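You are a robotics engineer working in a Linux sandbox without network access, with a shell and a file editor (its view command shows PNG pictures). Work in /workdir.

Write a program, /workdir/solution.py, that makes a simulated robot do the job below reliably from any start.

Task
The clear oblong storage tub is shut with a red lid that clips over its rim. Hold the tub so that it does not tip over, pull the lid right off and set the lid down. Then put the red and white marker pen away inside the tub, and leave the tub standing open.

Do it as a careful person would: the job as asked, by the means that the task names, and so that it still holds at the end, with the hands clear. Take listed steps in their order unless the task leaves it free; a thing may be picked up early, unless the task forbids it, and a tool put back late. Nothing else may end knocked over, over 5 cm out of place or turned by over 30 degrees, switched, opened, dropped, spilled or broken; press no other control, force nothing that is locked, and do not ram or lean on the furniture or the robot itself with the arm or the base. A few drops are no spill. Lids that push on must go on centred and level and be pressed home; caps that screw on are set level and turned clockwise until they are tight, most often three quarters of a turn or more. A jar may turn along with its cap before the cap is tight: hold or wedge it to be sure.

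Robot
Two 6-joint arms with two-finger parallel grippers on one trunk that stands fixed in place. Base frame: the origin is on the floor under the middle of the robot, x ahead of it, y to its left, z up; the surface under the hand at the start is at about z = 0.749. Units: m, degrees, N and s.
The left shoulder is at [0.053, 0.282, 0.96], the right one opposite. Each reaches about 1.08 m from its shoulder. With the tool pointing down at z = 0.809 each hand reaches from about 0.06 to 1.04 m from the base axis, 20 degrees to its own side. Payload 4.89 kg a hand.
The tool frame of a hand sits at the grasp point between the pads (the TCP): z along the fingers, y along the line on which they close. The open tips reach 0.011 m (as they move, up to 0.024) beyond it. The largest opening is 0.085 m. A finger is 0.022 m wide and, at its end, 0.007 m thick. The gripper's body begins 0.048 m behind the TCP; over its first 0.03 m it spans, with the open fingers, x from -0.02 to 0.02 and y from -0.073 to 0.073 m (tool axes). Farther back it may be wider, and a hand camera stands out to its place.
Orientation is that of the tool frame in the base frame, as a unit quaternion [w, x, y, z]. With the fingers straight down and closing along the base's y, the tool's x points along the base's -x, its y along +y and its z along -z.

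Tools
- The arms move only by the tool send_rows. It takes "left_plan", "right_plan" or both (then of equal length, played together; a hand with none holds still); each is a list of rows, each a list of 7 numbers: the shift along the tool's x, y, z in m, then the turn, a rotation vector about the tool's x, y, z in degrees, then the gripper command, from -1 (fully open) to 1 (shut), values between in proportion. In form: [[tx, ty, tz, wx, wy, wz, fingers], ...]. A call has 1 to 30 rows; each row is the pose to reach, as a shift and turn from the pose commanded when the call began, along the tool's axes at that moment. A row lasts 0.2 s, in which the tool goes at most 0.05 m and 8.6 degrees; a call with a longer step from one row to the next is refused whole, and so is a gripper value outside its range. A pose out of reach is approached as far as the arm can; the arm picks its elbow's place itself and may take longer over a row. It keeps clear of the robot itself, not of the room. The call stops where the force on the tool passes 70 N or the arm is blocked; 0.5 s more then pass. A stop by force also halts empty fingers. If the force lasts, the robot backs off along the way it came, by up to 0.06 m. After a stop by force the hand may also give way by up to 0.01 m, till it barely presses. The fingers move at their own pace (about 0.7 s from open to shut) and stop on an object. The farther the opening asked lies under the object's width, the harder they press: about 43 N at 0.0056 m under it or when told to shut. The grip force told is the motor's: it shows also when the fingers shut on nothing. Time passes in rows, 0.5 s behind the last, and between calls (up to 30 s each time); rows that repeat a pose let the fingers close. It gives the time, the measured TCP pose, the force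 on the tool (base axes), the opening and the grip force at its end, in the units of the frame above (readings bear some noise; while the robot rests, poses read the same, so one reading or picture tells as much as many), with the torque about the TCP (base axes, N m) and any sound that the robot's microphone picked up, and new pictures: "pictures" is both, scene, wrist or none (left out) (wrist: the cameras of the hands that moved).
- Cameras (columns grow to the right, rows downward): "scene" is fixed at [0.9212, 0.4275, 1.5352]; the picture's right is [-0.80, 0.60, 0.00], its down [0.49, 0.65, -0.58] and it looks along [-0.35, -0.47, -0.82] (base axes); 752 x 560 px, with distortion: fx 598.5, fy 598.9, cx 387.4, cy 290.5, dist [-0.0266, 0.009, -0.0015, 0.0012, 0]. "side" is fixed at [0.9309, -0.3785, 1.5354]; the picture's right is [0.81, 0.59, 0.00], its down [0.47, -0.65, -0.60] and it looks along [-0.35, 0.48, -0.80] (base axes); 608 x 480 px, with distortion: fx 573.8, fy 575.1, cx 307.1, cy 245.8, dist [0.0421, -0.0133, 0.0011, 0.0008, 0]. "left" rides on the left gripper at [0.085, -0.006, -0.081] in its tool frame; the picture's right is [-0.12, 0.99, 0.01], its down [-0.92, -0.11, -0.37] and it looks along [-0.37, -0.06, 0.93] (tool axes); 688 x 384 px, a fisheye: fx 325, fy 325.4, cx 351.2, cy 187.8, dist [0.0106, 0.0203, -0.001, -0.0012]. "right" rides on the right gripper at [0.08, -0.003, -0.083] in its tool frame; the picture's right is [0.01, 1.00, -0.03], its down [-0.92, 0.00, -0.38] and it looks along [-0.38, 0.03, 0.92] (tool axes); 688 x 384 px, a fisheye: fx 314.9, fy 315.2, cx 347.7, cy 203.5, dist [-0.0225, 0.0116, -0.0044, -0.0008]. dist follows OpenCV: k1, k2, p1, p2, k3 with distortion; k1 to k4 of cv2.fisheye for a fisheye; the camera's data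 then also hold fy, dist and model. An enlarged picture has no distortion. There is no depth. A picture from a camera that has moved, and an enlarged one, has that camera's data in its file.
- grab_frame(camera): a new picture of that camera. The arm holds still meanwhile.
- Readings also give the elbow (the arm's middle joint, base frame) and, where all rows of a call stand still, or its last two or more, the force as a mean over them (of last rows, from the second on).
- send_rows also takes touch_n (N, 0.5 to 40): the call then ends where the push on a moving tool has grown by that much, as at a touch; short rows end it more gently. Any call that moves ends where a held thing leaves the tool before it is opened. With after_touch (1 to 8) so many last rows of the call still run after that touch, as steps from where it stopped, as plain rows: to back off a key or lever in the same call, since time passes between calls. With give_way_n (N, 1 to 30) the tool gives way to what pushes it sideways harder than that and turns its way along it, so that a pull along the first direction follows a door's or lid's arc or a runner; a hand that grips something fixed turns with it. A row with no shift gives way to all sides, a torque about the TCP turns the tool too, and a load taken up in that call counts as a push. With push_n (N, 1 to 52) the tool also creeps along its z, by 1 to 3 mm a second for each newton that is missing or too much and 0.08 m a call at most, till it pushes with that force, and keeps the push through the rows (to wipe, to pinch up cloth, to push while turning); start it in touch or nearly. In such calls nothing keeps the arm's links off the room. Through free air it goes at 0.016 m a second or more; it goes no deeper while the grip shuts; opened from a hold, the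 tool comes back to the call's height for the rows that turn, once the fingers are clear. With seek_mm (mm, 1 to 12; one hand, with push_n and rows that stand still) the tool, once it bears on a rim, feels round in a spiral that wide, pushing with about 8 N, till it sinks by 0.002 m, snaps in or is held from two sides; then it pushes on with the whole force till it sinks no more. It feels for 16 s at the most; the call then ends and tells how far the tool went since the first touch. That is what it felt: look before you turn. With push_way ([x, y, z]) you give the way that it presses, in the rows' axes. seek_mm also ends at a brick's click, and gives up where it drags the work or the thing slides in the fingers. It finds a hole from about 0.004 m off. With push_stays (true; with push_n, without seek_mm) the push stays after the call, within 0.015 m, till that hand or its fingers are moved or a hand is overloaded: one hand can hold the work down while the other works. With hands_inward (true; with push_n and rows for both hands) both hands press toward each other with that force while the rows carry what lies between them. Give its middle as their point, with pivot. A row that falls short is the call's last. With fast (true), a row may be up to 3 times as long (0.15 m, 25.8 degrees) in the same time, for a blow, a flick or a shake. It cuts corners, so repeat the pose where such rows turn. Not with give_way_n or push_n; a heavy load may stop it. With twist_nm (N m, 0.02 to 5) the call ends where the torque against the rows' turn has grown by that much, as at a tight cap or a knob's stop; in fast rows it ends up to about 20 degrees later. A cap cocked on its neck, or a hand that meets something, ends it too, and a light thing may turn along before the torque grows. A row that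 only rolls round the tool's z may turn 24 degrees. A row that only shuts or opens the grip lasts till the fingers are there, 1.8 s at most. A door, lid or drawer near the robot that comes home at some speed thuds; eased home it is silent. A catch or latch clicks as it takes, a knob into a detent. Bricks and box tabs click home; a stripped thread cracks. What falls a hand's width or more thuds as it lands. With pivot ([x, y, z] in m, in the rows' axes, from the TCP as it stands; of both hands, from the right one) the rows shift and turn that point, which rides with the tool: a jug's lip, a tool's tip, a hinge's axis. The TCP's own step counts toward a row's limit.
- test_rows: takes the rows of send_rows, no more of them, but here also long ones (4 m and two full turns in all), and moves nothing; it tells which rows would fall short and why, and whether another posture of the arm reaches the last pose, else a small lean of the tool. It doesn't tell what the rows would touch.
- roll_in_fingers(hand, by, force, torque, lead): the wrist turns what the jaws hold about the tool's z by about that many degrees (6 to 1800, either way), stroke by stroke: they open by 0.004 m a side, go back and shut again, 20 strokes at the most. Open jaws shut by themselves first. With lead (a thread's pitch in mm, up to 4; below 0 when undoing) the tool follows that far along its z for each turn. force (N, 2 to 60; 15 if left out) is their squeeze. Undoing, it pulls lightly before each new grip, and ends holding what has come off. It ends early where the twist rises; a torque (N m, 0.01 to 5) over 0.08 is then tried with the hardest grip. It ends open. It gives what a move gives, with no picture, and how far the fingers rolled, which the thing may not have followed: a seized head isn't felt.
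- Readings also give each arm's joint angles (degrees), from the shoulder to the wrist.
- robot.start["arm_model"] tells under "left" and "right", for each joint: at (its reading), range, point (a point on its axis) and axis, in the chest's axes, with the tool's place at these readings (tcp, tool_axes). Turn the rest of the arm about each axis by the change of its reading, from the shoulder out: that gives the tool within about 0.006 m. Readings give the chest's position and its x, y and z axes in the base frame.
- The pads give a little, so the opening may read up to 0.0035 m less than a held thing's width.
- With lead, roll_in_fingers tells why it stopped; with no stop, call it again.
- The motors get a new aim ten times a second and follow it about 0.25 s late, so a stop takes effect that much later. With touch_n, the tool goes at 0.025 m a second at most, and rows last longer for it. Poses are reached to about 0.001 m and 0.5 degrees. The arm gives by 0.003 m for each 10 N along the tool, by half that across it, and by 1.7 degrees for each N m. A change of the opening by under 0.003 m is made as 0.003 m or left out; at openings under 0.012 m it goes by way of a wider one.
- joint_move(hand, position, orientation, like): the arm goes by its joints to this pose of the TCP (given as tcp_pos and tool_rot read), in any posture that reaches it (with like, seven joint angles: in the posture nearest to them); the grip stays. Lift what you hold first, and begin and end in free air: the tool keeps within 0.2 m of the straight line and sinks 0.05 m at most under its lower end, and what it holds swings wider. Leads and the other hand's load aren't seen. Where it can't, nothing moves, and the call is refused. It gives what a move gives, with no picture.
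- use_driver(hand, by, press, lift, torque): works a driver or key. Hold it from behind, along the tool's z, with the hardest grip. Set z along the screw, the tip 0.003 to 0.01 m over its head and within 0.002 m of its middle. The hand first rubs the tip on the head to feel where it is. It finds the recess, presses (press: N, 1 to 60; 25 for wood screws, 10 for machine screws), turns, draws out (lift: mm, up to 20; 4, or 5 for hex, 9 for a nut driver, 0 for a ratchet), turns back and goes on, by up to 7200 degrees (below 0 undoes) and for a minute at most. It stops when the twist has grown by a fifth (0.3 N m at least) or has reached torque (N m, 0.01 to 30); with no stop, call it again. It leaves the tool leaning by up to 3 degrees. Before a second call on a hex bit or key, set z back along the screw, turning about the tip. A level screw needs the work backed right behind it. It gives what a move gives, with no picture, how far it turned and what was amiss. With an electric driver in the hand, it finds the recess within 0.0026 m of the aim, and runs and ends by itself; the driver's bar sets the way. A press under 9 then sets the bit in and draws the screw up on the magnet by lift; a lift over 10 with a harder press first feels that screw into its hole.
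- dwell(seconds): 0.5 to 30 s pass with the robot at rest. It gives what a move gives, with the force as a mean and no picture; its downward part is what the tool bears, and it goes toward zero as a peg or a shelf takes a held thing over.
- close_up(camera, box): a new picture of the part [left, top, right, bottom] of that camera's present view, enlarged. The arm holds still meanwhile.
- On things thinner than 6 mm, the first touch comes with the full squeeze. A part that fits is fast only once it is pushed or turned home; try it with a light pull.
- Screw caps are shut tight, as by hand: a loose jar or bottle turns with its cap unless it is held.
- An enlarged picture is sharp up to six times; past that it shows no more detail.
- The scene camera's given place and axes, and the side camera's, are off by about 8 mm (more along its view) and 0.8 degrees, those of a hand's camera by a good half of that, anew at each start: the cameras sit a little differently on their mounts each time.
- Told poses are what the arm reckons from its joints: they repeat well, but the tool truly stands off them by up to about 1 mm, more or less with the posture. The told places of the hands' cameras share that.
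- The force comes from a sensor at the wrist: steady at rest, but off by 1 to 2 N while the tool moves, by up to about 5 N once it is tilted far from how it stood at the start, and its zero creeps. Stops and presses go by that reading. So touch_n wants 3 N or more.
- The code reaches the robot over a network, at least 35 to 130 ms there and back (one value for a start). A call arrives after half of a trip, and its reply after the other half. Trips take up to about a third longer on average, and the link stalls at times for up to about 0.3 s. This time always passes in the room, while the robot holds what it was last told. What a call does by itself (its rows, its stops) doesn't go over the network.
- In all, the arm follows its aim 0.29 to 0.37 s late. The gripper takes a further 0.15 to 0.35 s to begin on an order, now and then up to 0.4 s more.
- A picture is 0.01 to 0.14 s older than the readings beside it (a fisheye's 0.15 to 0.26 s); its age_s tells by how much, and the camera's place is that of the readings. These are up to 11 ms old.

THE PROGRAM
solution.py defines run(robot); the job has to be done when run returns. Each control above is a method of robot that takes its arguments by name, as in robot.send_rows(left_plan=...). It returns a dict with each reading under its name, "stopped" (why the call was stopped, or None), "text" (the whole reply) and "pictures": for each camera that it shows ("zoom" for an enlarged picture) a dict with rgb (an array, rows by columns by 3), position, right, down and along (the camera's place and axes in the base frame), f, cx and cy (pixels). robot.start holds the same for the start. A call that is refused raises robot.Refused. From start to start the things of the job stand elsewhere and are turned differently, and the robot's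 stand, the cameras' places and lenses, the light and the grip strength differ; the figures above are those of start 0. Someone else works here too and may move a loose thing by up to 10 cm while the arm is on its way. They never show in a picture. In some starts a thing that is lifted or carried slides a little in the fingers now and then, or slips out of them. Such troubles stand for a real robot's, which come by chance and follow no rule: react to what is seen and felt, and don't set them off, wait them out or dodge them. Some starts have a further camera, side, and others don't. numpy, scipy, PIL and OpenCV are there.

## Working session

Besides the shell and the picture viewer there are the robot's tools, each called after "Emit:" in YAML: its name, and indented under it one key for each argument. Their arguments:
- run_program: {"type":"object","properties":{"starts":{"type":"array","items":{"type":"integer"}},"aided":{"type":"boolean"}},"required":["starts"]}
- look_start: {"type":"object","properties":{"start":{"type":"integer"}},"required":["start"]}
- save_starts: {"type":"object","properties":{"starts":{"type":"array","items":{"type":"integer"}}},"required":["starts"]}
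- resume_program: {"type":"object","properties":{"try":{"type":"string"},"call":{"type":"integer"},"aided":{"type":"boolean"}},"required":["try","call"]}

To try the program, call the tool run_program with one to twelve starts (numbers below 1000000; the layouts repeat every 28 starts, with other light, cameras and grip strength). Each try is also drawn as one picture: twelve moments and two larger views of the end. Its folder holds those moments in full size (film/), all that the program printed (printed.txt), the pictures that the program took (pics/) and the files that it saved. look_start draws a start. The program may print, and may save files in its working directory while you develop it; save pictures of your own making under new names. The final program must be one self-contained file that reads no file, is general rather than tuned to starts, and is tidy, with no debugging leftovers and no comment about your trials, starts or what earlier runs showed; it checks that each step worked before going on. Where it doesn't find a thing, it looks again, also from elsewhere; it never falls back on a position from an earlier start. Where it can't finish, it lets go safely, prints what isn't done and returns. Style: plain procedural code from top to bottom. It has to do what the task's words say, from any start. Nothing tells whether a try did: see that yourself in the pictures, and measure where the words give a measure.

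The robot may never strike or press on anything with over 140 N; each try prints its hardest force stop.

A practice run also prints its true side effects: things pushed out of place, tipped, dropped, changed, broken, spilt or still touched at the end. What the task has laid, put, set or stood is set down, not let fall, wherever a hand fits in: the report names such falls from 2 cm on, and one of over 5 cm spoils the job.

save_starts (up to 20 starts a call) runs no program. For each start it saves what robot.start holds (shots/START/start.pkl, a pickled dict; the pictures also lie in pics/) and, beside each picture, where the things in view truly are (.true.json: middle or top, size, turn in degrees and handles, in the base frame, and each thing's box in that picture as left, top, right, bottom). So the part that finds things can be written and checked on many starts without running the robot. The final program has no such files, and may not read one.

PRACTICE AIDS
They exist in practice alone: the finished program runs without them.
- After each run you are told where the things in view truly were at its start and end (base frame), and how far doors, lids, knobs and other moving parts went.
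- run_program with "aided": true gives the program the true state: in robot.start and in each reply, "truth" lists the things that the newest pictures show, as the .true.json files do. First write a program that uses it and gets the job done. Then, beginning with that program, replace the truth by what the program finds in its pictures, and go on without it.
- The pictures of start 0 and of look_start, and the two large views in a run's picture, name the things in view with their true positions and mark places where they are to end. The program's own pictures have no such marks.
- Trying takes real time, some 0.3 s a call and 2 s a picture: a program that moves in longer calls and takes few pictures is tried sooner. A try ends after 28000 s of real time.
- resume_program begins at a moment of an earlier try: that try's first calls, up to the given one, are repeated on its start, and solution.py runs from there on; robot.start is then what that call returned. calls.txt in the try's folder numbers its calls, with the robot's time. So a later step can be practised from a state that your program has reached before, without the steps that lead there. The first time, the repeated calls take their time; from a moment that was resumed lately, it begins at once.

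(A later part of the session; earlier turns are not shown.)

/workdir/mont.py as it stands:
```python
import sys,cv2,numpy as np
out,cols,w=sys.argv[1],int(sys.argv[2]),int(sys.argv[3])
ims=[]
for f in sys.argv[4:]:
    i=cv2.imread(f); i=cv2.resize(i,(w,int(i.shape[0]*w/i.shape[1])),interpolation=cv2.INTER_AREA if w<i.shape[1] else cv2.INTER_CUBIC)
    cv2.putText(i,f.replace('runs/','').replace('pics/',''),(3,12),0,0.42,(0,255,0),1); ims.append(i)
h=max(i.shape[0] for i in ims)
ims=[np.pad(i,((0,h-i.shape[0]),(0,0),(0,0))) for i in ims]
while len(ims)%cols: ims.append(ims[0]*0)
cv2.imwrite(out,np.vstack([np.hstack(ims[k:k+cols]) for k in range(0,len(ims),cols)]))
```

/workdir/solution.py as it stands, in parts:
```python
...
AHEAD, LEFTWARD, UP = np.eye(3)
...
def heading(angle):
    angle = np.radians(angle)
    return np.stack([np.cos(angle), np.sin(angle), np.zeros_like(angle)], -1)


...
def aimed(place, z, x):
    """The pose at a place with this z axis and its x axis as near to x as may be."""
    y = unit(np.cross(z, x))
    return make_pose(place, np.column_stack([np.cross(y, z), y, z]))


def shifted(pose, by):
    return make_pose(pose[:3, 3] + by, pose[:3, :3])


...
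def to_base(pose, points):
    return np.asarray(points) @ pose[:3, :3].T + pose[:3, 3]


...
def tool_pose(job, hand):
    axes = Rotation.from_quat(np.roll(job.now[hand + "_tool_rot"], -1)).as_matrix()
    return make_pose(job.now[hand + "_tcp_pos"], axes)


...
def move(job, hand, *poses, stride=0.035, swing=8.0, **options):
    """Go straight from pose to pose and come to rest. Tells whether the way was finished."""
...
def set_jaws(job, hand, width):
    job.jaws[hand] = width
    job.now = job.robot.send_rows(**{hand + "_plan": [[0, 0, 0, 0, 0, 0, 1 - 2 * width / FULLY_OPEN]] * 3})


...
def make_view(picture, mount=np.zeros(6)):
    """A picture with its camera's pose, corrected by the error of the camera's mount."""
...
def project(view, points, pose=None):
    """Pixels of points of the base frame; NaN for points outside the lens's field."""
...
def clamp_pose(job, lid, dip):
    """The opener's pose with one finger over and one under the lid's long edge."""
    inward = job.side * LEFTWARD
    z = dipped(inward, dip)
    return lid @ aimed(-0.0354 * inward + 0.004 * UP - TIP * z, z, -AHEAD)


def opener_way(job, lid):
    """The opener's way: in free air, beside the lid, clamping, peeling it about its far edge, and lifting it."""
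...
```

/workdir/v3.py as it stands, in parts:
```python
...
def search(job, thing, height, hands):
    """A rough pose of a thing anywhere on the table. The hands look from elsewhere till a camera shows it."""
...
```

```bash
cd /workdir && grep -v "sight\|take_view" runs/041_start48/trace.txt | grep -A40 "RUN-IN" | sed 's/\[ *-\?0\.00[^]]*\] |/|/; s/hold_tub\///g' | cut -c1-260; echo; grep -v "take_view\|view_from_above\|fit lid 2" runs/041_start50/trace.txt | grep -A62 "DEV MOVED" | sed 's/\[ *-\?0\.00[^]]*\] |/|/; s/hold_tub\///g; s/set_lid_down\///' | cut -c1-200
```

```text
RUN-IN True 1 (0.095, 0)
14 close_in_on_tub/swing_to l t 21.7 [0.811, 0.2129, 0.9464] F [-2.2, -0.2, 1.1] w 0.0851  
16 close_in_on_tub/move l t 27.9 [0.81, 0.2134, 0.8467] F [-1.7, -0.5, 0.9] w 0.0851  
     fit lid 4 [0.8689 0.08   0.8103] yaw -66.3 pitch 0.0 share 0.96 | true [0.87, 0.08, 0.818] -66.0 tilt 0 z [0.809, 0.826]
18 close_in_on_tub/move l t 32.1 [0.8188, 0.1941, 0.7799] F [-2.1, -0.2, 0.7] w 0.0851  
     fit lid 5 [0.8689 0.0801 0.8106] yaw -66.3 pitch 0.0 share 0.67 | true [0.87, 0.08, 0.818] -66.0 tilt 0 z [0.809, 0.826]
20 close_in_on_tub/move l t 36.5 [0.8492, 0.126, 0.7809] F [-2.4, -0.4, 0.7] w 0.0851  
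     fit lid 6 [0.869  0.0802 0.8105] yaw -66.1 pitch 0.0 share 0.63 | true [0.87, 0.08, 0.818] -66.0 tilt 0 z [0.809, 0.826]
22 leave_tub/set_jaws l t 38.1 [0.8492, 0.1261, 0.7809] F [-2.5, -0.4, 1.0] w 0.0851  
23 leave_tub/travel/move l t 41.1 [0.8186, 0.1943, 0.7805] F [-2.5, -1.3, 0.4] w 0.0851  
24 leave_tub/travel/move l t 43.2 [0.8091, 0.2133, 0.9405] F [-2.2, -0.2, 0.4] w 0.0851  
25 view_shut_tub/look_down/swing_to l t 46.0 [0.8047, 0.065, 1.0009] F [0.0, 0.2, 0.6] w 0.0851  
28 view_shut_tub/look_down/swing_to l t 49.6 [0.8307, 0.1342, 1.0012] F [0.3, -0.7, -0.3] w 0.0851  
31 view_shut_tub/look_down/swing_to l t 53.2 [0.874, 0.1483, 0.9997] F [-0.8, 0.2, 0.8] w 0.0851  
     fit lid 3 [0.8685 0.0804 0.8158] yaw 113.6 pitch 0.0 share 0.96 | true [0.87, 0.08, 0.818] -66.0 tilt 0 z [0.809, 0.826]
RUN-IN True -1 (0.095, 0)
34 close_in_on_tub/swing_to l t 58.5 [0.81, 0.2133, 0.9456] F [-2.7, -0.4, 0.7] w 0.0851  
36 close_in_on_tub/move l t 64.7 [0.8107, 0.2135, 0.8455] F [-2.5, -0.7, 1.6] w 0.0851  
     fit lid 4 [0.8688 0.0801 0.8104] yaw -66.4 pitch 0.0 share 0.96 | true [0.87, 0.08, 0.818] -66.0 tilt 0 z [0.809, 0.826]
38 close_in_on_tub/move l t 68.7 [0.8183, 0.1948, 0.7805] F [-1.7, -0.6, 1.0] w 0.0851  
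     fit lid 5 [0.8689 0.0802 0.8106] yaw -66.3 pitch 0.0 share 0.65 | true [0.87, 0.08, 0.818] -66.0 tilt 0 z [0.809, 0.826]
40 close_in_on_tub/move l t 73.3 [0.849, 0.1254, 0.7806] F [-2.3, 0.0, 0.4] w 0.0851  
     fit lid 6 [0.8689 0.0803 0.8105] yaw -66.2 pitch 0.0 share 0.67 [-0.      0.0013  0.0103  0.3546 -0.0156 -0.1784] | true [0.87, 0.08, 0.818] -66.0 tilt 0 z [0.809, 0.826]
42 close_in_on_tub/set_jaws l t 75.5 [0.8489, 0.1257, 0.7809] F [-2.8, 0.5, 0.3] w 0.0775  
43 slide_tub/travel/move l t 77.6 [0.8954, 0.1204, 0.7807] F [-2.7, -0.3, 1.4] w 0.0775  
44 let_go/set_jaws l t 79.2 [0.8958, 0.1207, 0.7807] F [-2.4, -0.1, 0.9] w 0.0851  
45 let_go/move l t 84.5 [0.8583, 0.2044, 0.8211] F [-1.3, -0.4, 0.6] w 0.0851  
46 let_go/set_jaws r t 85.8 [0.3898, -0.42, 1.0999] F [0.7, -0.1, 1.2] w 0.0851  
47 let_go/move r t 91.0 [0.3897, -0.4198, 1.1997] F [-0.2, -0.8, 0.6] w 0.0851  

DEV MOVED TUB
27 view_shut_tub/look_down/swing_to l t 51.3 [0.8255, 0.0355, 0.9932] F [-0.3, 0.3, -0.5] w 0.0853  
     sight lid 1.00 [0.9792 0.0442 0.8035] yaw 129.2 pitch 0.0 | true [0.979, 0.044, 0.812] -51.0 tilt 0 z [0.803, 0.82]
30 view_shut_tub/look_down/swing_to l t 55.2 [0.895, 0.0884, 0.9811] F [-0.1, 0.3, 0.1] w 0.0853  
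     sight lid 1.00 [0.9786 0.0445 0.8035] yaw 129.0 pitch 0.0 | true [0.979, 0.044, 0.812] -51.0 tilt 0 z [0.803, 0.82]
33 view_shut_tub/look_down/swing_to l t 59.0 [0.9354, 0.1121, 0.9883] F [-0.3, 0.4, 0.1] w 0.0853  
     sight lid 0.98 [0.9791 0.0445 0.8035] yaw 129.1 pitch 0.0 | true [0.979, 0.044, 0.812] -51.0 tilt 0 z [0.803, 0.82]
     fit lid 3 [0.9816 0.0428 0.7929] yaw 128.8 pitch 0.0 share 0.98 | true [0.979, 0.044, 0.812] -51.0 tilt 0 z [0.803, 0.82]
RUN-IN True 1 (0.095, 0)
36 close_in_on_tub/swing_to l t 66.7 [0.8905, 0.1556, 0.9229] F [-0.9, 1.9, -0.4] w 0.0853  
38 close_in_on_tub/move l t 72.8 [0.8907, 0.1562, 0.8231] F [-1.4, 1.4, 0.5] w 0.0853  
     fit lid 4 [0.9792 0.0441 0.8033] yaw -50.9 pitch 0.0 share 0.98 | true [0.979, 0.044, 0.812] -51.0 tilt 0 z [0.803, 0.82]
40 close_in_on_tub/move l t 76.3 [0.9001, 0.1416, 0.7728] F [-1.4, 1.6, 0.9] w 0.0853  
     fit lid 5 [0.9792 0.0441 0.8034] yaw -50.9 pitch 0.0 share 0.98 | true [0.979, 0.044, 0.812] -51.0 tilt 0 z [0.803, 0.82]
42 close_in_on_tub/move l t 80.9 [0.9476, 0.0819, 0.7734] F [-1.1, 2.0, 0.7] w 0.0853  
     fit lid 6 [0.9792 0.0442 0.8034] yaw -50.8 pitch 0.0 share 0.98 | true [0.979, 0.044, 0.812] -51.0 tilt 0 z [0.803, 0.82]
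44 close_in_on_tub/set_jaws l t 83.7 [0.9476, 0.082, 0.7735] F [-1.4, 2.1, 0.6] w 0.0775  
45 pull_lid_off/chart_strip/look_down/swing_to r t 86.6 [0.7256, -0.0723, 1.0738] F [-0.4, -0.2, -0.1] w 0.0853  
     sight pen 0.90 [ 0.8154 -0.1242  0.7614] yaw -175.0 pitch 0.0 | true [0.821, -0.125, 0.761] -175.0 tilt 0 z [0.752, 0.77]
     edge [0.8811 0.1524 0.7524] yaw -47.8 pitch 0.0 tub depth 0.146
     CHOICE reach the lid with the other hand [0.0, 0.0, -25.0] room 0.031 0.1s
48 pull_lid_off/slide_tub/travel/move l t 91.7 [0.9671, 0.0928, 0.7734] F [-2.8, 2.2, 3.3] w 0.0775  
49 pull_lid_off/swing_to r t 94.5 [0.8134, -0.0172, 1.0142] F [-1.2, 2.0, 0.0] w 0.0853  
51 pull_lid_off/travel/move r t 97.9 [0.8837, 0.0196, 0.8438] F [-1.5, 1.7, 0.2] w 0.0364  
52 pull_lid_off/clamp_lid/move r t 102.2 [0.9223, 0.0296, 0.8209] F [-1.8, 1.6, 0.0] w 0.0364  
53 pull_lid_off/clamp_lid/move r t 105.4 [0.9306, 0.0321, 0.8161] F [-2.0, 1.2, -0.3] w 0.0275 STOP stopped in row 13 (right hand): the force on the tool changed by as much as was asked; the commanded
54 pull_lid_off/clamp_lid/set_jaws r t 107.3 [0.929, 0.0321, 0.8187] F [-6.6, -0.1, 4.0] w 0.0204  
55 pull_lid_off/move r t 112.7 [0.942, 0.0376, 0.8664] F [-10.0, 2.4, -11.7] w 0.0207  ['heard: pop']
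     sight pen 0.57 None | true [0.821, -0.125, 0.761] -175.0 tilt 0 z [0.752, 0.77]
     sight pen 0.88 [ 0.8297 -0.1325  0.7614] yaw -175.1 pitch 0.0 | true [0.821, -0.125, 0.761] -175.0 tilt 0 z [0.752, 0.77]
     CHOICE set the lid down [0.44, 0.11, -75.0] room 0.021 1.3s
58 lay_lid/move r t 116.4 [0.8866, 0.0147, 0.8692] F [-0.8, 1.3, 0.2] w 0.0 STOP stopped in row 5 (left hand): the held thing left the tool; the commanded pose is now the measured one ['stopped in row
59 withdraw_opener/unclamp/move r t 119.5 [0.8985, 0.0173, 0.8832] F [-1.1, 1.0, -0.4] w 0.036  
60 withdraw_opener/unclamp/travel/move r t 122.7 [0.8598, 0.0083, 0.8828] F [-1.1, 0.8, -0.1] w 0.036  
61 withdraw_opener/move r t 124.2 [0.8599, 0.0082, 0.9326] F [-1.5, 1.4, -0.1] w 0.036  
62 withdraw_opener/set_jaws r t 126.3 [0.8599, 0.0082, 0.9324] F [-1.4, 1.5, -0.4] w 0.0853  
63 withdraw_opener/look_down/swing_to r t 128.6 [0.7169, 0.1138, 1.0404] F [-0.5, 0.0, -0.3] w 0.0853  
66 withdraw_opener/rest/swing_to r t 132.2 [0.389, -0.4201, 1.0998] F [-0.1, 0.1, -0.6] w 0.0853  
     sight lid 0.57 None | true [1.103, 0.098, 0.801] -60.0 tilt 90 z [0.752, 0.85]
68 release_tub/slide_tub/travel/move l t 136.4 [0.9471, 0.0833, 0.7734] F [-1.2, 1.5, 0.1] w 0.0  
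69 release_tub/leave_tub/set_jaws l t 138.7 [0.9478, 0.0829, 0.7733] F [-1.1, 1.6, 0.0] w 0.0853  
70 release_tub/leave_tub/travel/move l t 141.8 [0.9001, 0.141, 0.7735] F [-0.7, 1.9, 0.7] w 0.0853  
71 release_tub/leave_tub/travel/move l t 144.0 [0.8881, 0.1563, 0.9337] F [-1.2, 1.6, 0.1] w 0.0853  
     sight lid 0.57 None | true [1.103, 0.098, 0.801] -60.0 tilt 90 z [0.752, 0.85]
     sight lid 0.57 None | true [1.103, 0.098, 0.801] -60.0 tilt 90 z [0.752, 0.85]
     sight lid 0.57 None | true [1.103, 0.098, 0.801] -60.0 tilt 90 z [0.752, 0.85]
     sight lid 0.57 None | true [1.103, 0.098, 0.801] -60.0 tilt 90 z [0.752, 0.85]
88 settle_lid/locate/locate/search/swing_to l t 166.9 [0.6031, 0.1668, 1.1101] F [0.6, -0.5, 0.1] w 0.0853  
     sight lid 0.57 None | true [1.103, 0.098, 0.801] -60.0 tilt 90 z [0.752, 0.85]
     sight lid 0.60 [ 0.955  -0.2866  0.7584] yaw 106.9 pitch 0.0 | true [1.103, 0.098, 0.801] -60.0 tilt 90 z [0.752, 0.85]
     sight lid 0.57 None | true [1.103, 0.098, 0.801] -60.0 tilt 90 z [0.752, 0.85]
     sight lid 0.57 None | true [1.103, 0.098, 0.801] -60.0 tilt 90 z [0.752, 0.85]
94 settle_lid/locate/locate/search/rest/swing_to l t 172.2 [0.3897, 0.4198, 1.0999] F [0.6, -0.2, 0.6] w 0.0853  
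     sight lid 0.57 None | true [1.103, 0.098, 0.801] -60.0 tilt 90 z [0.752, 0.85]
     sight lid 0.57 None | true [1.103, 0.098, 0.801] -60.0 tilt 90 z [0.752, 0.85]
     sight lid 0.57 None | true [1.103, 0.098, 0.801] -60.0 tilt 90 z [0.752, 0.85]
     sight lid 0.57 None | true [1.103, 0.098, 0.801] -60.0 tilt 90 z [0.752, 0.85]
106 settle_lid/locate/locate/search/swing_to l t 190.8 [0.6037, 0.167, 1.1101] F [0.1, -0.3, 0.6] w 0.0853  
     sight lid 0.57 None | true [1.103, 0.098, 0.801] -60.0 tilt 90 z [0.752, 0.85]
     sight lid 0.59 [ 0.9549 -0.2863  0.7584] yaw 106.9 pitch 0.0 | true [1.103, 0.098, 0.801] -60.0 tilt 90 z [0.752, 0.85]
     sight lid 0.57 None | true [1.103, 0.098, 0.801] -60.0 tilt 90 z [0.752, 0.85]
     sight lid 0.57 None | true [1.103, 0.098, 0.801] -60.0 tilt 90 z [0.752, 0.85]
112 settle_lid/locate/locate/search/rest/swing_to l t 196.2 [0.3899, 0.42, 1.1003] F [0.5, -0.4, 0.5] w 0.0853  
```

View /workdir/runs/041_start50/film.png

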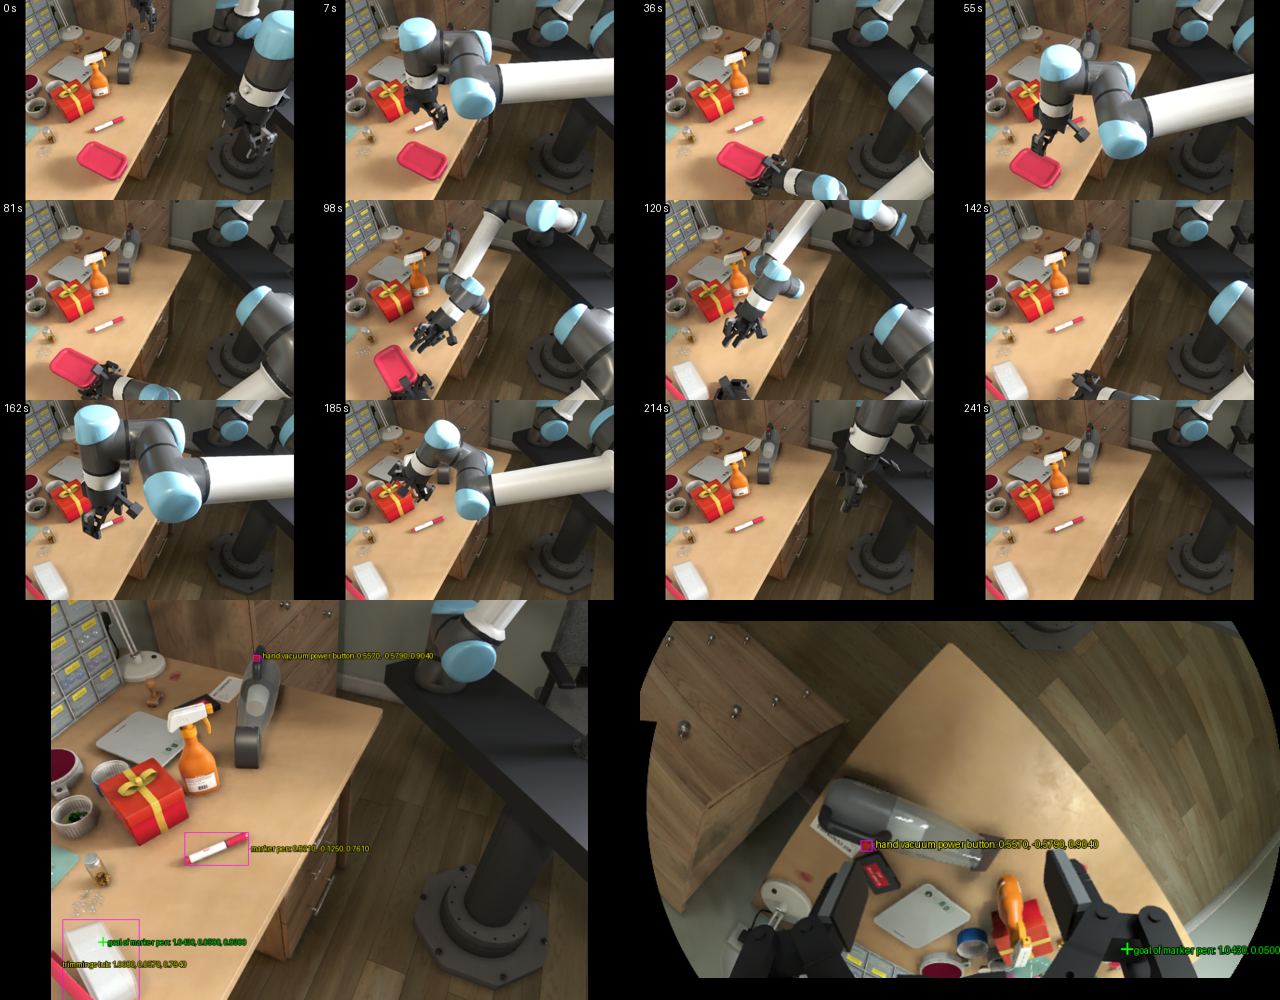

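```bash
cd /workdir && cat > t15.py <<'EOF'
import glob,re,numpy as np,sys
np.set_printoptions(precision=1,suppress=True)
rows=[]
for f in sorted(glob.glob('runs/0*/trace.txt')):
    if int(f[5:8])<int(sys.argv[1]): continue
    L=open(f).read().split('\n'); free=None
    for i,l in enumerate(L):
        m=re.search(r'(\[[^]]*\]) F (\[[^]]*\]) w ([\d.]+)',l)
        if not m: continue
        p,F,w=np.array(eval(m[1])),np.array(eval(m[2])),float(m[3])
        if 'pull_lid_off/travel/move' in l: free=F; p0=p
        elif re.search('pull_lid_off/(clamp_lid/)?set_jaws',l): pc,Fc,wc=p,F,w; j=i
        elif 'pull_lid_off/move' in l and 'pop' in l: rows.append((np.linalg.norm(F-free),f[5:-10],F-free,'clampF',Fc-free,'in %.1f'%(1000*np.linalg.norm((pc-p0)[:2])),'rise %.1f'%(1000*(p-pc)[2]),wc,w,'STOP' in l))
rows.sort(key=lambda r:-r[0]); print(len(rows))
for r in rows[:14]+rows[len(rows)//2:len(rows)//2+3]: print('%.1f'%r[0],*r[1:])
EOF
python t15.py 14; grep "^58 " runs/041_start50/trace.txt; sed -n 50,60p runs/041_start50/calls.txt
```

```text
79
14.6 041_start50 [ -8.5   0.7 -11.9] clampF [-5.1 -1.8  3.8] in 47.0 rise 47.7 0.0204 0.0207 False
3.7 025_start63 [ 1.3 -2.2 -2.7] clampF [-0.6 -0.6  0. ] in 42.9 rise 60.3 0.0204 0.0204 False
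2.9 029_start93 [ 1.6 -0.3 -2.4] clampF [ 0.  -0.9 -0.9] in 42.7 rise 60.9 0.0203 0.0203 False
2.9 015_start5 [ 0.1  1.4 -2.5] clampF [0.4 1.5 2.3] in 42.8 rise 57.9 0.0209 0.0205 False
2.6 026_start87 [ 0.4 -0.3 -2.6] clampF [0.  0.1 0.2] in 43.7 rise 61.1 0.0204 0.0204 False
2.4 026_start89 [-0.4 -1.1 -2.1] clampF [-0.3  0.  -0.2] in 42.5 rise 59.8 0.0205 0.0205 False
2.3 015_start0 [-0.9  0.9 -1.9] clampF [ 1.   0.5 -0.1] in 43.4 rise 59.0 0.0203 0.0203 False
2.1 015_start3 [2.1 0.1 0.3] clampF [0.9 0.2 2.5] in 43.8 rise 58.5 0.0204 0.0204 False
2.1 026_start65 [-0.5  0.8 -1.9] clampF [-0.9 -1.8  3.2] in 41.8 rise 58.9 0.0203 0.0203 False
2.1 016_start1 [-1.3  1.  -1.3] clampF [-0.4  0.2  1.1] in 43.6 rise 59.2 0.0204 0.0204 False
2.1 033_start47 [ 0.6 -1.4 -1.4] clampF [-1.1 -0.3 -0.5] in 43.3 rise 61.1 0.0204 0.0204 False
2.1 024_start69 [ 1.7 -0.6 -1. ] clampF [-0.1  0.   0.1] in 43.2 rise 61.1 0.0203 0.0203 False
2.0 029_start65 [-0.2  0.1 -2. ] clampF [-2.2  0.9  0.2] in 43.7 rise 59.3 0.0203 0.0203 False
1.9 040_start37 [-0.7 -0.6 -1.7] clampF [-1.4 -2.6  1.8] in 44.5 rise 56.4 0.0203 0.0203 False
1.4 041_start58 [ 0.4  0.3 -1.3] clampF [-3.2 -1.5 -0.3] in 45.8 rise 58.6 0.0204 0.0204 False
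1.3 024_start86 [ 1.   0.1 -0.9] clampF [-0.6 -0.1  0.6] in 44.0 rise 60.9 0.0204 0.0204 False
1.3 017_start30 [-0.1 -0.2 -1.3] clampF [1.  0.1 2.9] in 44.0 rise 58.5 0.0204 0.0204 False
58 set_lid_down/lay_lid/move r t 116.4 [0.8866, 0.0147, 0.8692] F [-0.8, 1.3, 0.2] w 0.0 STOP stopped in row 5 (left hand): the held thing left the tool; the commanded pose is now the measured one ['stopped in row 5 (left hand): the held thing left the tool; the commanded pose is now the measured one']
50 95.6 s dwell
51 97.9 s send_rows
52 102.2 s send_rows
53 105.4 s send_rows
54 107.3 s send_rows
55 112.7 s send_rows
56 112.7 s grab_frame
57 113.1 s grab_frame
58 116.4 s send_rows
59 119.5 s send_rows
60 122.7 s send_rows
```

```bash
cd /workdir && python t15.py 34 | cut -c1-130; cat src/[a-y]_*.py > solution.py; cat >> solution.py <<'EOF'
def run(robot):
    st=robot.start
    job=SimpleNamespace(robot=robot,now=st,popped=False,jaws={'left':0,'right':0},side=1,holder='left',opener='right',arms={'right':SimpleNamespace(base=np.array([.06,-.42,.96]))})
    job.now=robot.dwell(seconds=0.5)
    job.lid=aimed(np.array([0.9792,0.0442,0.8034]),UP,heading(-75.8))
    free,beside,clamp,*peel=opener_way(job,job.lid)
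    d=tool_pose(job,'right')[:3,3]-clamp[:3,3]; print('offset',(d@job.lid[:3,:3]*1000).round(1))
    def show(tag):
        n=job.now; print(tag,job.popped,n['right_force'],n['left_force'],n['right_width'],n['left_width'])
        v=make_view(robot.grab_frame(camera='left')['pictures']['left']); u,w=project(v,to_base(job.lid,[-0.03,0,0.0]))
        p=robot.close_up(camera='left',box=[int(max(u-210,0)),int(max(w-150,0)),int(min(u+210,687)),int(min(w+130,383))])['pictures']['zoom']['rgb']
        cv2.imwrite(f'z{tag}.png',p[:,:,::-1])
    show(0)
    for k,p in enumerate(peel):
        move(job,'right',shifted(p,d),stride=0.003,swing=2); show(k+1)
EOF
```

```text
15
14.6 041_start50 [ -8.5   0.7 -11.9] clampF [-5.1 -1.8  3.8] in 47.0 rise 47.7 0.0204 0.0207 False
1.9 040_start37 [-0.7 -0.6 -1.7] clampF [-1.4 -2.6  1.8] in 44.5 rise 56.4 0.0203 0.0203 False
1.8 040_start23 [-1.3  0.3 -1.2] clampF [-1.  -4.3  0.3] in 44.6 rise 59.0 0.0205 0.0205 False
1.6 036_start19 [ 0.2  0.6 -1.5] clampF [-2.8 -1.4  0.7] in 47.6 rise 58.2 0.0204 0.0204 False
1.6 036_start46 [ 0.9 -0.4 -1.2] clampF [-2.4 -2.3  4.9] in 47.2 rise 55.9 0.0203 0.0203 False
1.5 036_start43 [ 0.5  1.4 -0.1] clampF [-2.1 -2.   3.8] in 45.7 rise 56.4 0.0204 0.0204 False
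1.4 036_start48 [-0.5  1.1 -0.8] clampF [-5.6 -2.   4.7] in 47.4 rise 56.5 0.0205 0.0205 False
1.4 041_start58 [ 0.4  0.3 -1.3] clampF [-3.2 -1.5 -0.3] in 45.8 rise 58.6 0.0204 0.0204 False
1.3 039_start27 [ 0.4 -1.2 -0.1] clampF [-2.1 -4.   6.7] in 44.1 rise 55.8 0.0204 0.0204 False
1.2 036_start49 [ 0.6 -0.5 -0.9] clampF [-3.4 -2.5  1.8] in 45.2 rise 58.0 0.0204 0.0204 False
1.1 036_start42 [ 0.5  0.3 -0.9] clampF [-5.  -2.6  5.8] in 47.0 rise 55.4 0.0204 0.0204 False
1.0 040_start79 [-0.1  0.6 -0.8] clampF [-0.4 -2.6  3.7] in 45.4 rise 56.0 0.0203 0.0203 False
0.8 040_start51 [ 0.  -0.7 -0.4] clampF [-0.8 -2.5  3.2] in 45.4 rise 56.9 0.0205 0.0205 False
0.7 036_start44 [ 0.2  0.5 -0.5] clampF [-3.9 -2.2  2.1] in 44.9 rise 57.4 0.0205 0.0205 False
1.4 041_start58 [ 0.4  0.3 -1.3] clampF [-3.2 -1.5 -0.3] in 45.8 rise 58.6 0.0204 0.0204 False
1.3 039_start27 [ 0.4 -1.2 -0.1] clampF [-2.1 -4.   6.7] in 44.1 rise 55.8 0.0204 0.0204 False
1.2 036_start49 [ 0.6 -0.5 -0.9] clampF [-3.4 -2.5  1.8] in 45.2 rise 58.0 0.0204 0.0204 False
```

Emit:
resume_program:
  try: "041_start50"
  call: 54
  aided: true

```text
start 50: the program ran to its end; ended at 120 s after 18 calls; force stops 0; side effects: trimmings tub was pushed out of place; trimmings tub is still touched; trimmings tub/cap is still touched; picture: runs/042_start50/film.png
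truly, at the start (base frame, m): trimmings tub middle [0.889, 0.055, 0.782], turned -51.0 degrees; marker pen middle [0.821, -0.125, 0.761], turned -175.0 degrees; small spray bottle trigger middle [0.761, -0.318, 0.932], turned to -0.0 degrees (shut 0.0, open 20.0); small spray bottle middle [0.791, -0.321, 0.865], turned -6.0 degrees; hand vacuum power button middle [0.557, -0.579, 0.904], slid to -0.0 (shut 0.0, open 0.002); hand vacuum middle [0.595, -0.508, 0.828], turned -118.0 degrees; box lid middle [0.93, -0.283, 0.844], turned -163.0 degrees; kitchen scale tare button middle [0.792, -0.512, 0.771], slid to -0.0 (shut 0.0, open 0.002)
truly, at the end (base frame, m): trimmings tub middle [0.982, 0.044, 0.792], turned -74.0 degrees; marker pen middle [0.821, -0.125, 0.761], turned -175.0 degrees; lid middle [0.998, 0.05, 0.858], turned -75.0 degrees; gold sequin jar cap middle [1.051, -0.145, 0.825], turned -151.0 degrees; ball of twine middle [1.191, 0.136, 0.786], turned 165.0 degrees; gold sequin jar middle [1.051, -0.145, 0.79], turned -151.0 degrees; box lid middle [0.93, -0.283, 0.844], turned -163.0 degrees; gift box middle [0.93, -0.283, 0.798], turned -163.0 degrees; glue brush middle [1.319, 0.2, 0.757], turned -95.0 degrees; small spray bottle middle [0.791, -0.321, 0.865], turned -6.0 degrees; dark green pom-pom middle [1.078, -0.319, 0.774], turned -123.0 degrees; dark green pom-pom middle [1.088, -0.319, 0.774], turned -123.0 degrees; white glue pot middle [1.362, 0.019, 0.775], turned -140.0 degrees; glue gun power key middle [1.206, -0.269, 0.853], slid to -0.0 (shut 0.0, open 0.002); light green pom-pom middle [1.083, -0.328, 0.774], turned -123.0 degrees; small spray bottle trigger middle [0.761, -0.318, 0.932], turned to -0.0 degrees (shut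 0.0, open 20.0)
truly, parts that move: small spray bottle trigger turns from 0 (shut) to 20 (open) degrees: -0 at the start, -0 to -0 on the way, -0 at the end; hand vacuum power button slides from 0 (shut) to 2 (open) mm: -0 at the start, -0 to -0 on the way, -0 at the end; kitchen scale tare button slides from 0 (shut) to 2 (open) mm: -0 at the start, -0 to -0 on the way, -0 at the end; glue gun power key slides from 0 (shut) to 2 (open) mm: -0 at the start, -0 to -0 on the way, -0 at the end
offset [-0.4  3.5 -0. ]
0 False [-6.3, -0.4, 4.0] [2.3, 4.1, -0.5] 0.0204 0.0775
1 False [-4.9, 0.8, -4.5] [1.9, 3.4, 2.7] 0.0207 0.0775
2 True [-3.7, -0.1, -1.0] [0.4, 4.2, -0.2] 0.0207 0.0765
3 True [-3.4, 0.2, -5.3] [0.9, 3.4, 4.0] 0.0211 0.0765
4 True [-6.7, -0.5, -5.3] [4.1, 4.2, 3.8] 0.0207 0.0765
5 True [-1.4, 1.1, -0.6] [-1.7, 2.6, -0.8] 0.0204 0.0765
```

```bash
cd /workdir && python mont.py /tmp/m.png 3 560 runs/042_start50/z?.png
```

```text
(no output)
```

View /tmp/m.png

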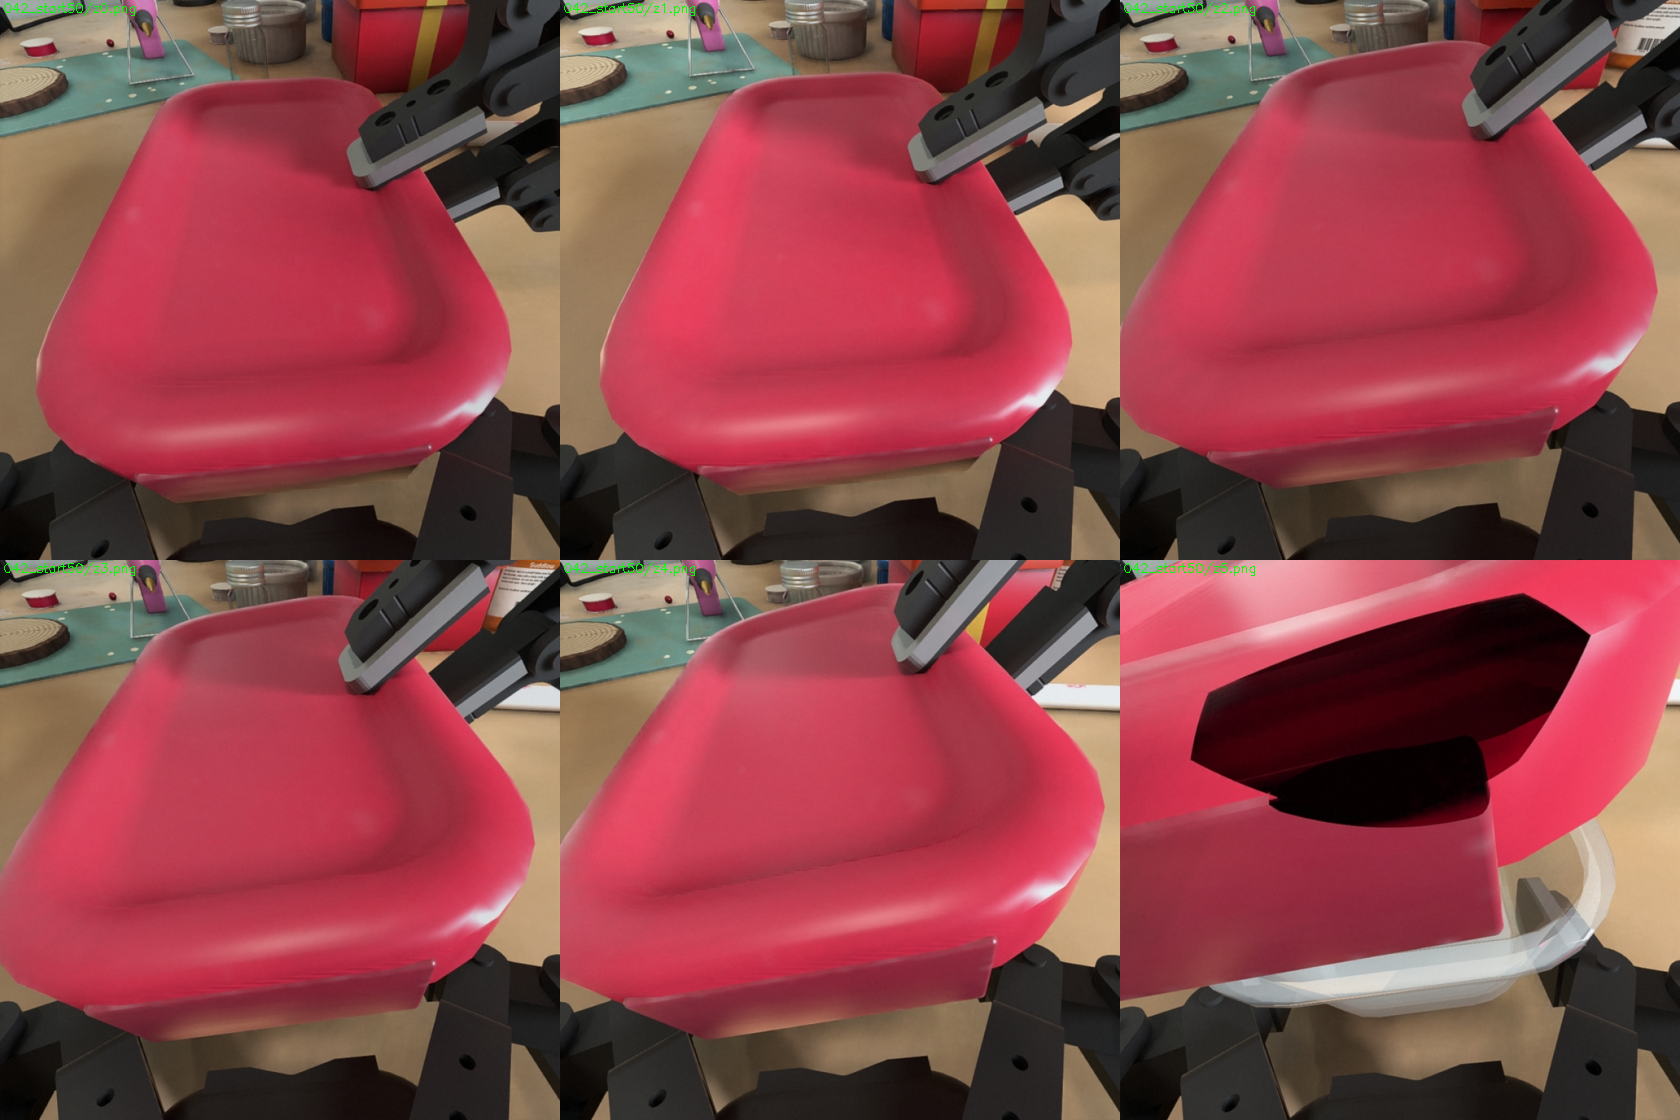

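```bash
cd /workdir && cat > t16.py <<'EOF'
import glob,re,numpy as np,sys,pickle
out=[]
for f in sorted(glob.glob('runs/0*/trace.txt')):
    if int(f[5:8])<int(sys.argv[1]): continue
    try: log=pickle.load(open(f.replace('trace.txt','log.pkl'),'rb'))
    except Exception: continue
    t=[x for e in log if 'lay_lid' in e[1] or 'withdraw' in e[1] for x in e[4] or [] if x['name']=='trimmings tub']
    if not t: continue
    p0=pc=None
    for l in open(f):
        m=re.search(r'(\[[^]]*\]) F (\[[^]]*\]) w ([\d.]+)',l)
        if m and 'pull_lid_off/travel/move' in l: p0=np.array(eval(m[1]))
        if m and re.search('pull_lid_off/(clamp_lid/)?set_jaws',l): pc=np.array(eval(m[1]))
    out.append(f"{f[6:8]}/{f[14:-10]}:{1000*np.linalg.norm((pc-p0)[:2]):.0f}mm,{t[0]['tilt']}")
print(*out,sep='  ')
EOF
python t16.py 15
```

```text
20/10:42mm,0  20/28:44mm,0  20/31:43mm,2  20/32:44mm,0  21/28:43mm,0  21/32:42mm,0  21/34:44mm,2  21/35:43mm,0  22/39:43mm,0  22/40:43mm,0  22/56:43mm,2  22/57:44mm,0  22/58:42mm,3  23/37:43mm,2  23/41:43mm,0  23/59:43mm,3  23/60:43mm,1  23/61:42mm,0  23/66:43mm,0  24/56:44mm,3  24/69:43mm,3  24/86:44mm,3  24/88:43mm,0  25/62:44mm,1  25/63:43mm,0  25/64:42mm,1  25/67:44mm,1  25/68:44mm,0  26/62:44mm,4  26/65:42mm,0  26/68:43mm,2  26/85:43mm,0  26/87:44mm,2  26/89:42mm,1  28/17:43mm,0  29/17:43mm,1  29/45:44mm,1  29/65:44mm,2  29/93:43mm,1  30/17:42mm,0  30/45:43mm,0  30/73:43mm,0  32/19:43mm,0  33/47:43mm,1  33/50:42mm,0  33/75:42mm,0  36/19:48mm,3  36/42:47mm,2  36/43:46mm,4  36/44:45mm,4  36/46:47mm,3  36/48:47mm,3  36/49:45mm,3  39/23:44mm,4  39/27:44mm,4  40/23:45mm,5  40/37:45mm,4  40/51:45mm,3  40/79:45mm,8  41/50:47mm,10  41/58:46mm,5
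```

```bash
cd /workdir && for r in 036_start19 040_start79 041_start50; do grep "pull_lid_off/\(travel\|clamp_lid\)" runs/$r/trace.txt | cut -c1-112; done; cat src/[a-y]_*.py > solution.py; cat >> solution.py <<'EOF'
BACK=0.003
def run(robot):
    st=robot.start
    job=SimpleNamespace(robot=robot,now=st,popped=False,jaws={'left':0,'right':0.027},side=1,holder='left',opener='right',arms={'right':SimpleNamespace(base=np.array([.06,-.42,.96]))})
    here=tool_pose(job,'right'); move(job,'right',shifted(here,-BACK*here[:3,2])); set_jaws(job,'right',0); print(job.now['right_force'],job.now['right_width'])
    job.lid=tool_pose(job,'right')@np.linalg.inv(clamp_pose(job,np.eye(4),30)); job.lid=aimed(job.lid[:3,3],UP,job.lid[:3,0])
    free,beside,clamp,*peel=opener_way(job,job.lid); d=tool_pose(job,'right')[:3,3]-clamp[:3,3]
    move(job,'right',*[shifted(p,d) for p in peel],stride=0.003,swing=2); n=job.now
    print(job.popped,n['right_force'],n['right_width'],n['left_width'],[(t['name'],t['tilt']) for t in robot.grab_frame(camera='left')['truth'] if t['name'] in('lid','trimmings tub')])
    raise SystemExit if 0 else None
EOF
sed -i '/raise SystemExit if 0/d' solution.py
```

```text
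30 pull_lid_off/travel/move r t 48.7 [0.7666, -0.0132, 0.8336] F [-0.2, -0.4, 1.0] w 0.0363  
31 pull_lid_off/clamp_lid/move r t 53.0 [0.8032, 0.0015, 0.8109] F [-0.2, -0.3, 1.1] w 0.0363  
32 pull_lid_off/clamp_lid/move r t 56.3 [0.8118, 0.0049, 0.8054] F [-0.7, -0.5, 0.5] w 0.0275 STOP stopped in ro
33 pull_lid_off/clamp_lid/set_jaws r t 58.2 [0.8109, 0.0042, 0.8065] F [-3.0, -1.8, 1.7] w 0.0204  
51 pull_lid_off/travel/move r t 88.0 [0.5137, 0.4456, 0.838] F [-1.2, -0.2, -0.7] w 0.036  
52 pull_lid_off/clamp_lid/move r t 92.3 [0.5148, 0.4847, 0.8164] F [-1.1, -0.2, -1.0] w 0.036  
53 pull_lid_off/clamp_lid/move r t 95.2 [0.5152, 0.4921, 0.8118] F [-1.2, -0.7, -1.3] w 0.0269 STOP stopped in r
54 pull_lid_off/clamp_lid/set_jaws r t 96.9 [0.5152, 0.491, 0.8148] F [-1.6, -2.8, 3.0] w 0.0203  
51 pull_lid_off/travel/move r t 97.9 [0.8837, 0.0196, 0.8438] F [-1.5, 1.7, 0.2] w 0.0364  
52 pull_lid_off/clamp_lid/move r t 102.2 [0.9223, 0.0296, 0.8209] F [-1.8, 1.6, 0.0] w 0.0364  
53 pull_lid_off/clamp_lid/move r t 105.4 [0.9306, 0.0321, 0.8161] F [-2.0, 1.2, -0.3] w 0.0275 STOP stopped in r
54 pull_lid_off/clamp_lid/set_jaws r t 107.3 [0.929, 0.0321, 0.8187] F [-6.6, -0.1, 4.0] w 0.0204  
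```

Emit:
resume_program:
  try: "041_start50"
  call: 53
  aided: true

```text
start 50: the program ran to its end; ended at 114 s after 4 calls; force stops 0; side effects: trimmings tub was pushed out of place; trimmings tub is still touched; trimmings tub/cap is still touched; picture: runs/043_start50/film.png
truly, at the start (base frame, m): trimmings tub middle [0.889, 0.055, 0.782], turned -51.0 degrees; marker pen middle [0.821, -0.125, 0.761], turned -175.0 degrees; small spray bottle trigger middle [0.761, -0.318, 0.932], turned to -0.0 degrees (shut 0.0, open 20.0); small spray bottle middle [0.791, -0.321, 0.865], turned -6.0 degrees; hand vacuum power button middle [0.557, -0.579, 0.904], slid to -0.0 (shut 0.0, open 0.002); hand vacuum middle [0.595, -0.508, 0.828], turned -118.0 degrees; box lid middle [0.93, -0.283, 0.844], turned -163.0 degrees; kitchen scale tare button middle [0.792, -0.512, 0.771], slid to -0.0 (shut 0.0, open 0.002)
truly, at the end (base frame, m): trimmings tub middle [0.981, 0.045, 0.789], turned -74.0 degrees; marker pen middle [0.821, -0.125, 0.761], turned -175.0 degrees; lid middle [0.995, 0.048, 0.855], turned -75.0 degrees; gold sequin jar cap middle [1.051, -0.145, 0.825], turned -151.0 degrees; ball of twine middle [1.191, 0.136, 0.786], turned 165.0 degrees; gold sequin jar middle [1.051, -0.145, 0.79], turned -151.0 degrees; box lid middle [0.93, -0.283, 0.844], turned -163.0 degrees; gift box middle [0.93, -0.283, 0.798], turned -163.0 degrees; glue brush middle [1.319, 0.2, 0.757], turned -95.0 degrees; small spray bottle middle [0.791, -0.321, 0.865], turned -6.0 degrees; dark green pom-pom middle [1.078, -0.319, 0.774], turned -123.0 degrees; dark green pom-pom middle [1.088, -0.319, 0.774], turned -123.0 degrees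; white glue pot middle [1.362, 0.019, 0.775], turned -140.0 degrees; small spray bottle trigger middle [0.761, -0.318, 0.932], turned to -0.0 degrees (shut 0.0, open 20.0); light green pom-pom middle [1.083, -0.328, 0.774], turned -123.0 degrees; glue gun power key middle [1.206, -0.269, 0.853], slid to -0.0 (shut 0.0, open 0.002)
truly, parts that move: small spray bottle trigger turns from 0 (shut) to 20 (open) degrees: -0 at the start, -0 to -0 on the way, -0 at the end; hand vacuum power button slides from 0 (shut) to 2 (open) mm: -0 at the start, -0 to -0 on the way, -0 at the end; kitchen scale tare button slides from 0 (shut) to 2 (open) mm: -0 at the start, -0 to -0 on the way, -0 at the end; glue gun power key slides from 0 (shut) to 2 (open) mm: -0 at the start, -0 to -0 on the way, -0 at the end
[-0.5, 1.9, 2.0] 0.0204
True [-1.3, 1.2, -0.6] 0.0204 0.0765 [('trimmings tub', 3), ('lid', 11)]
```

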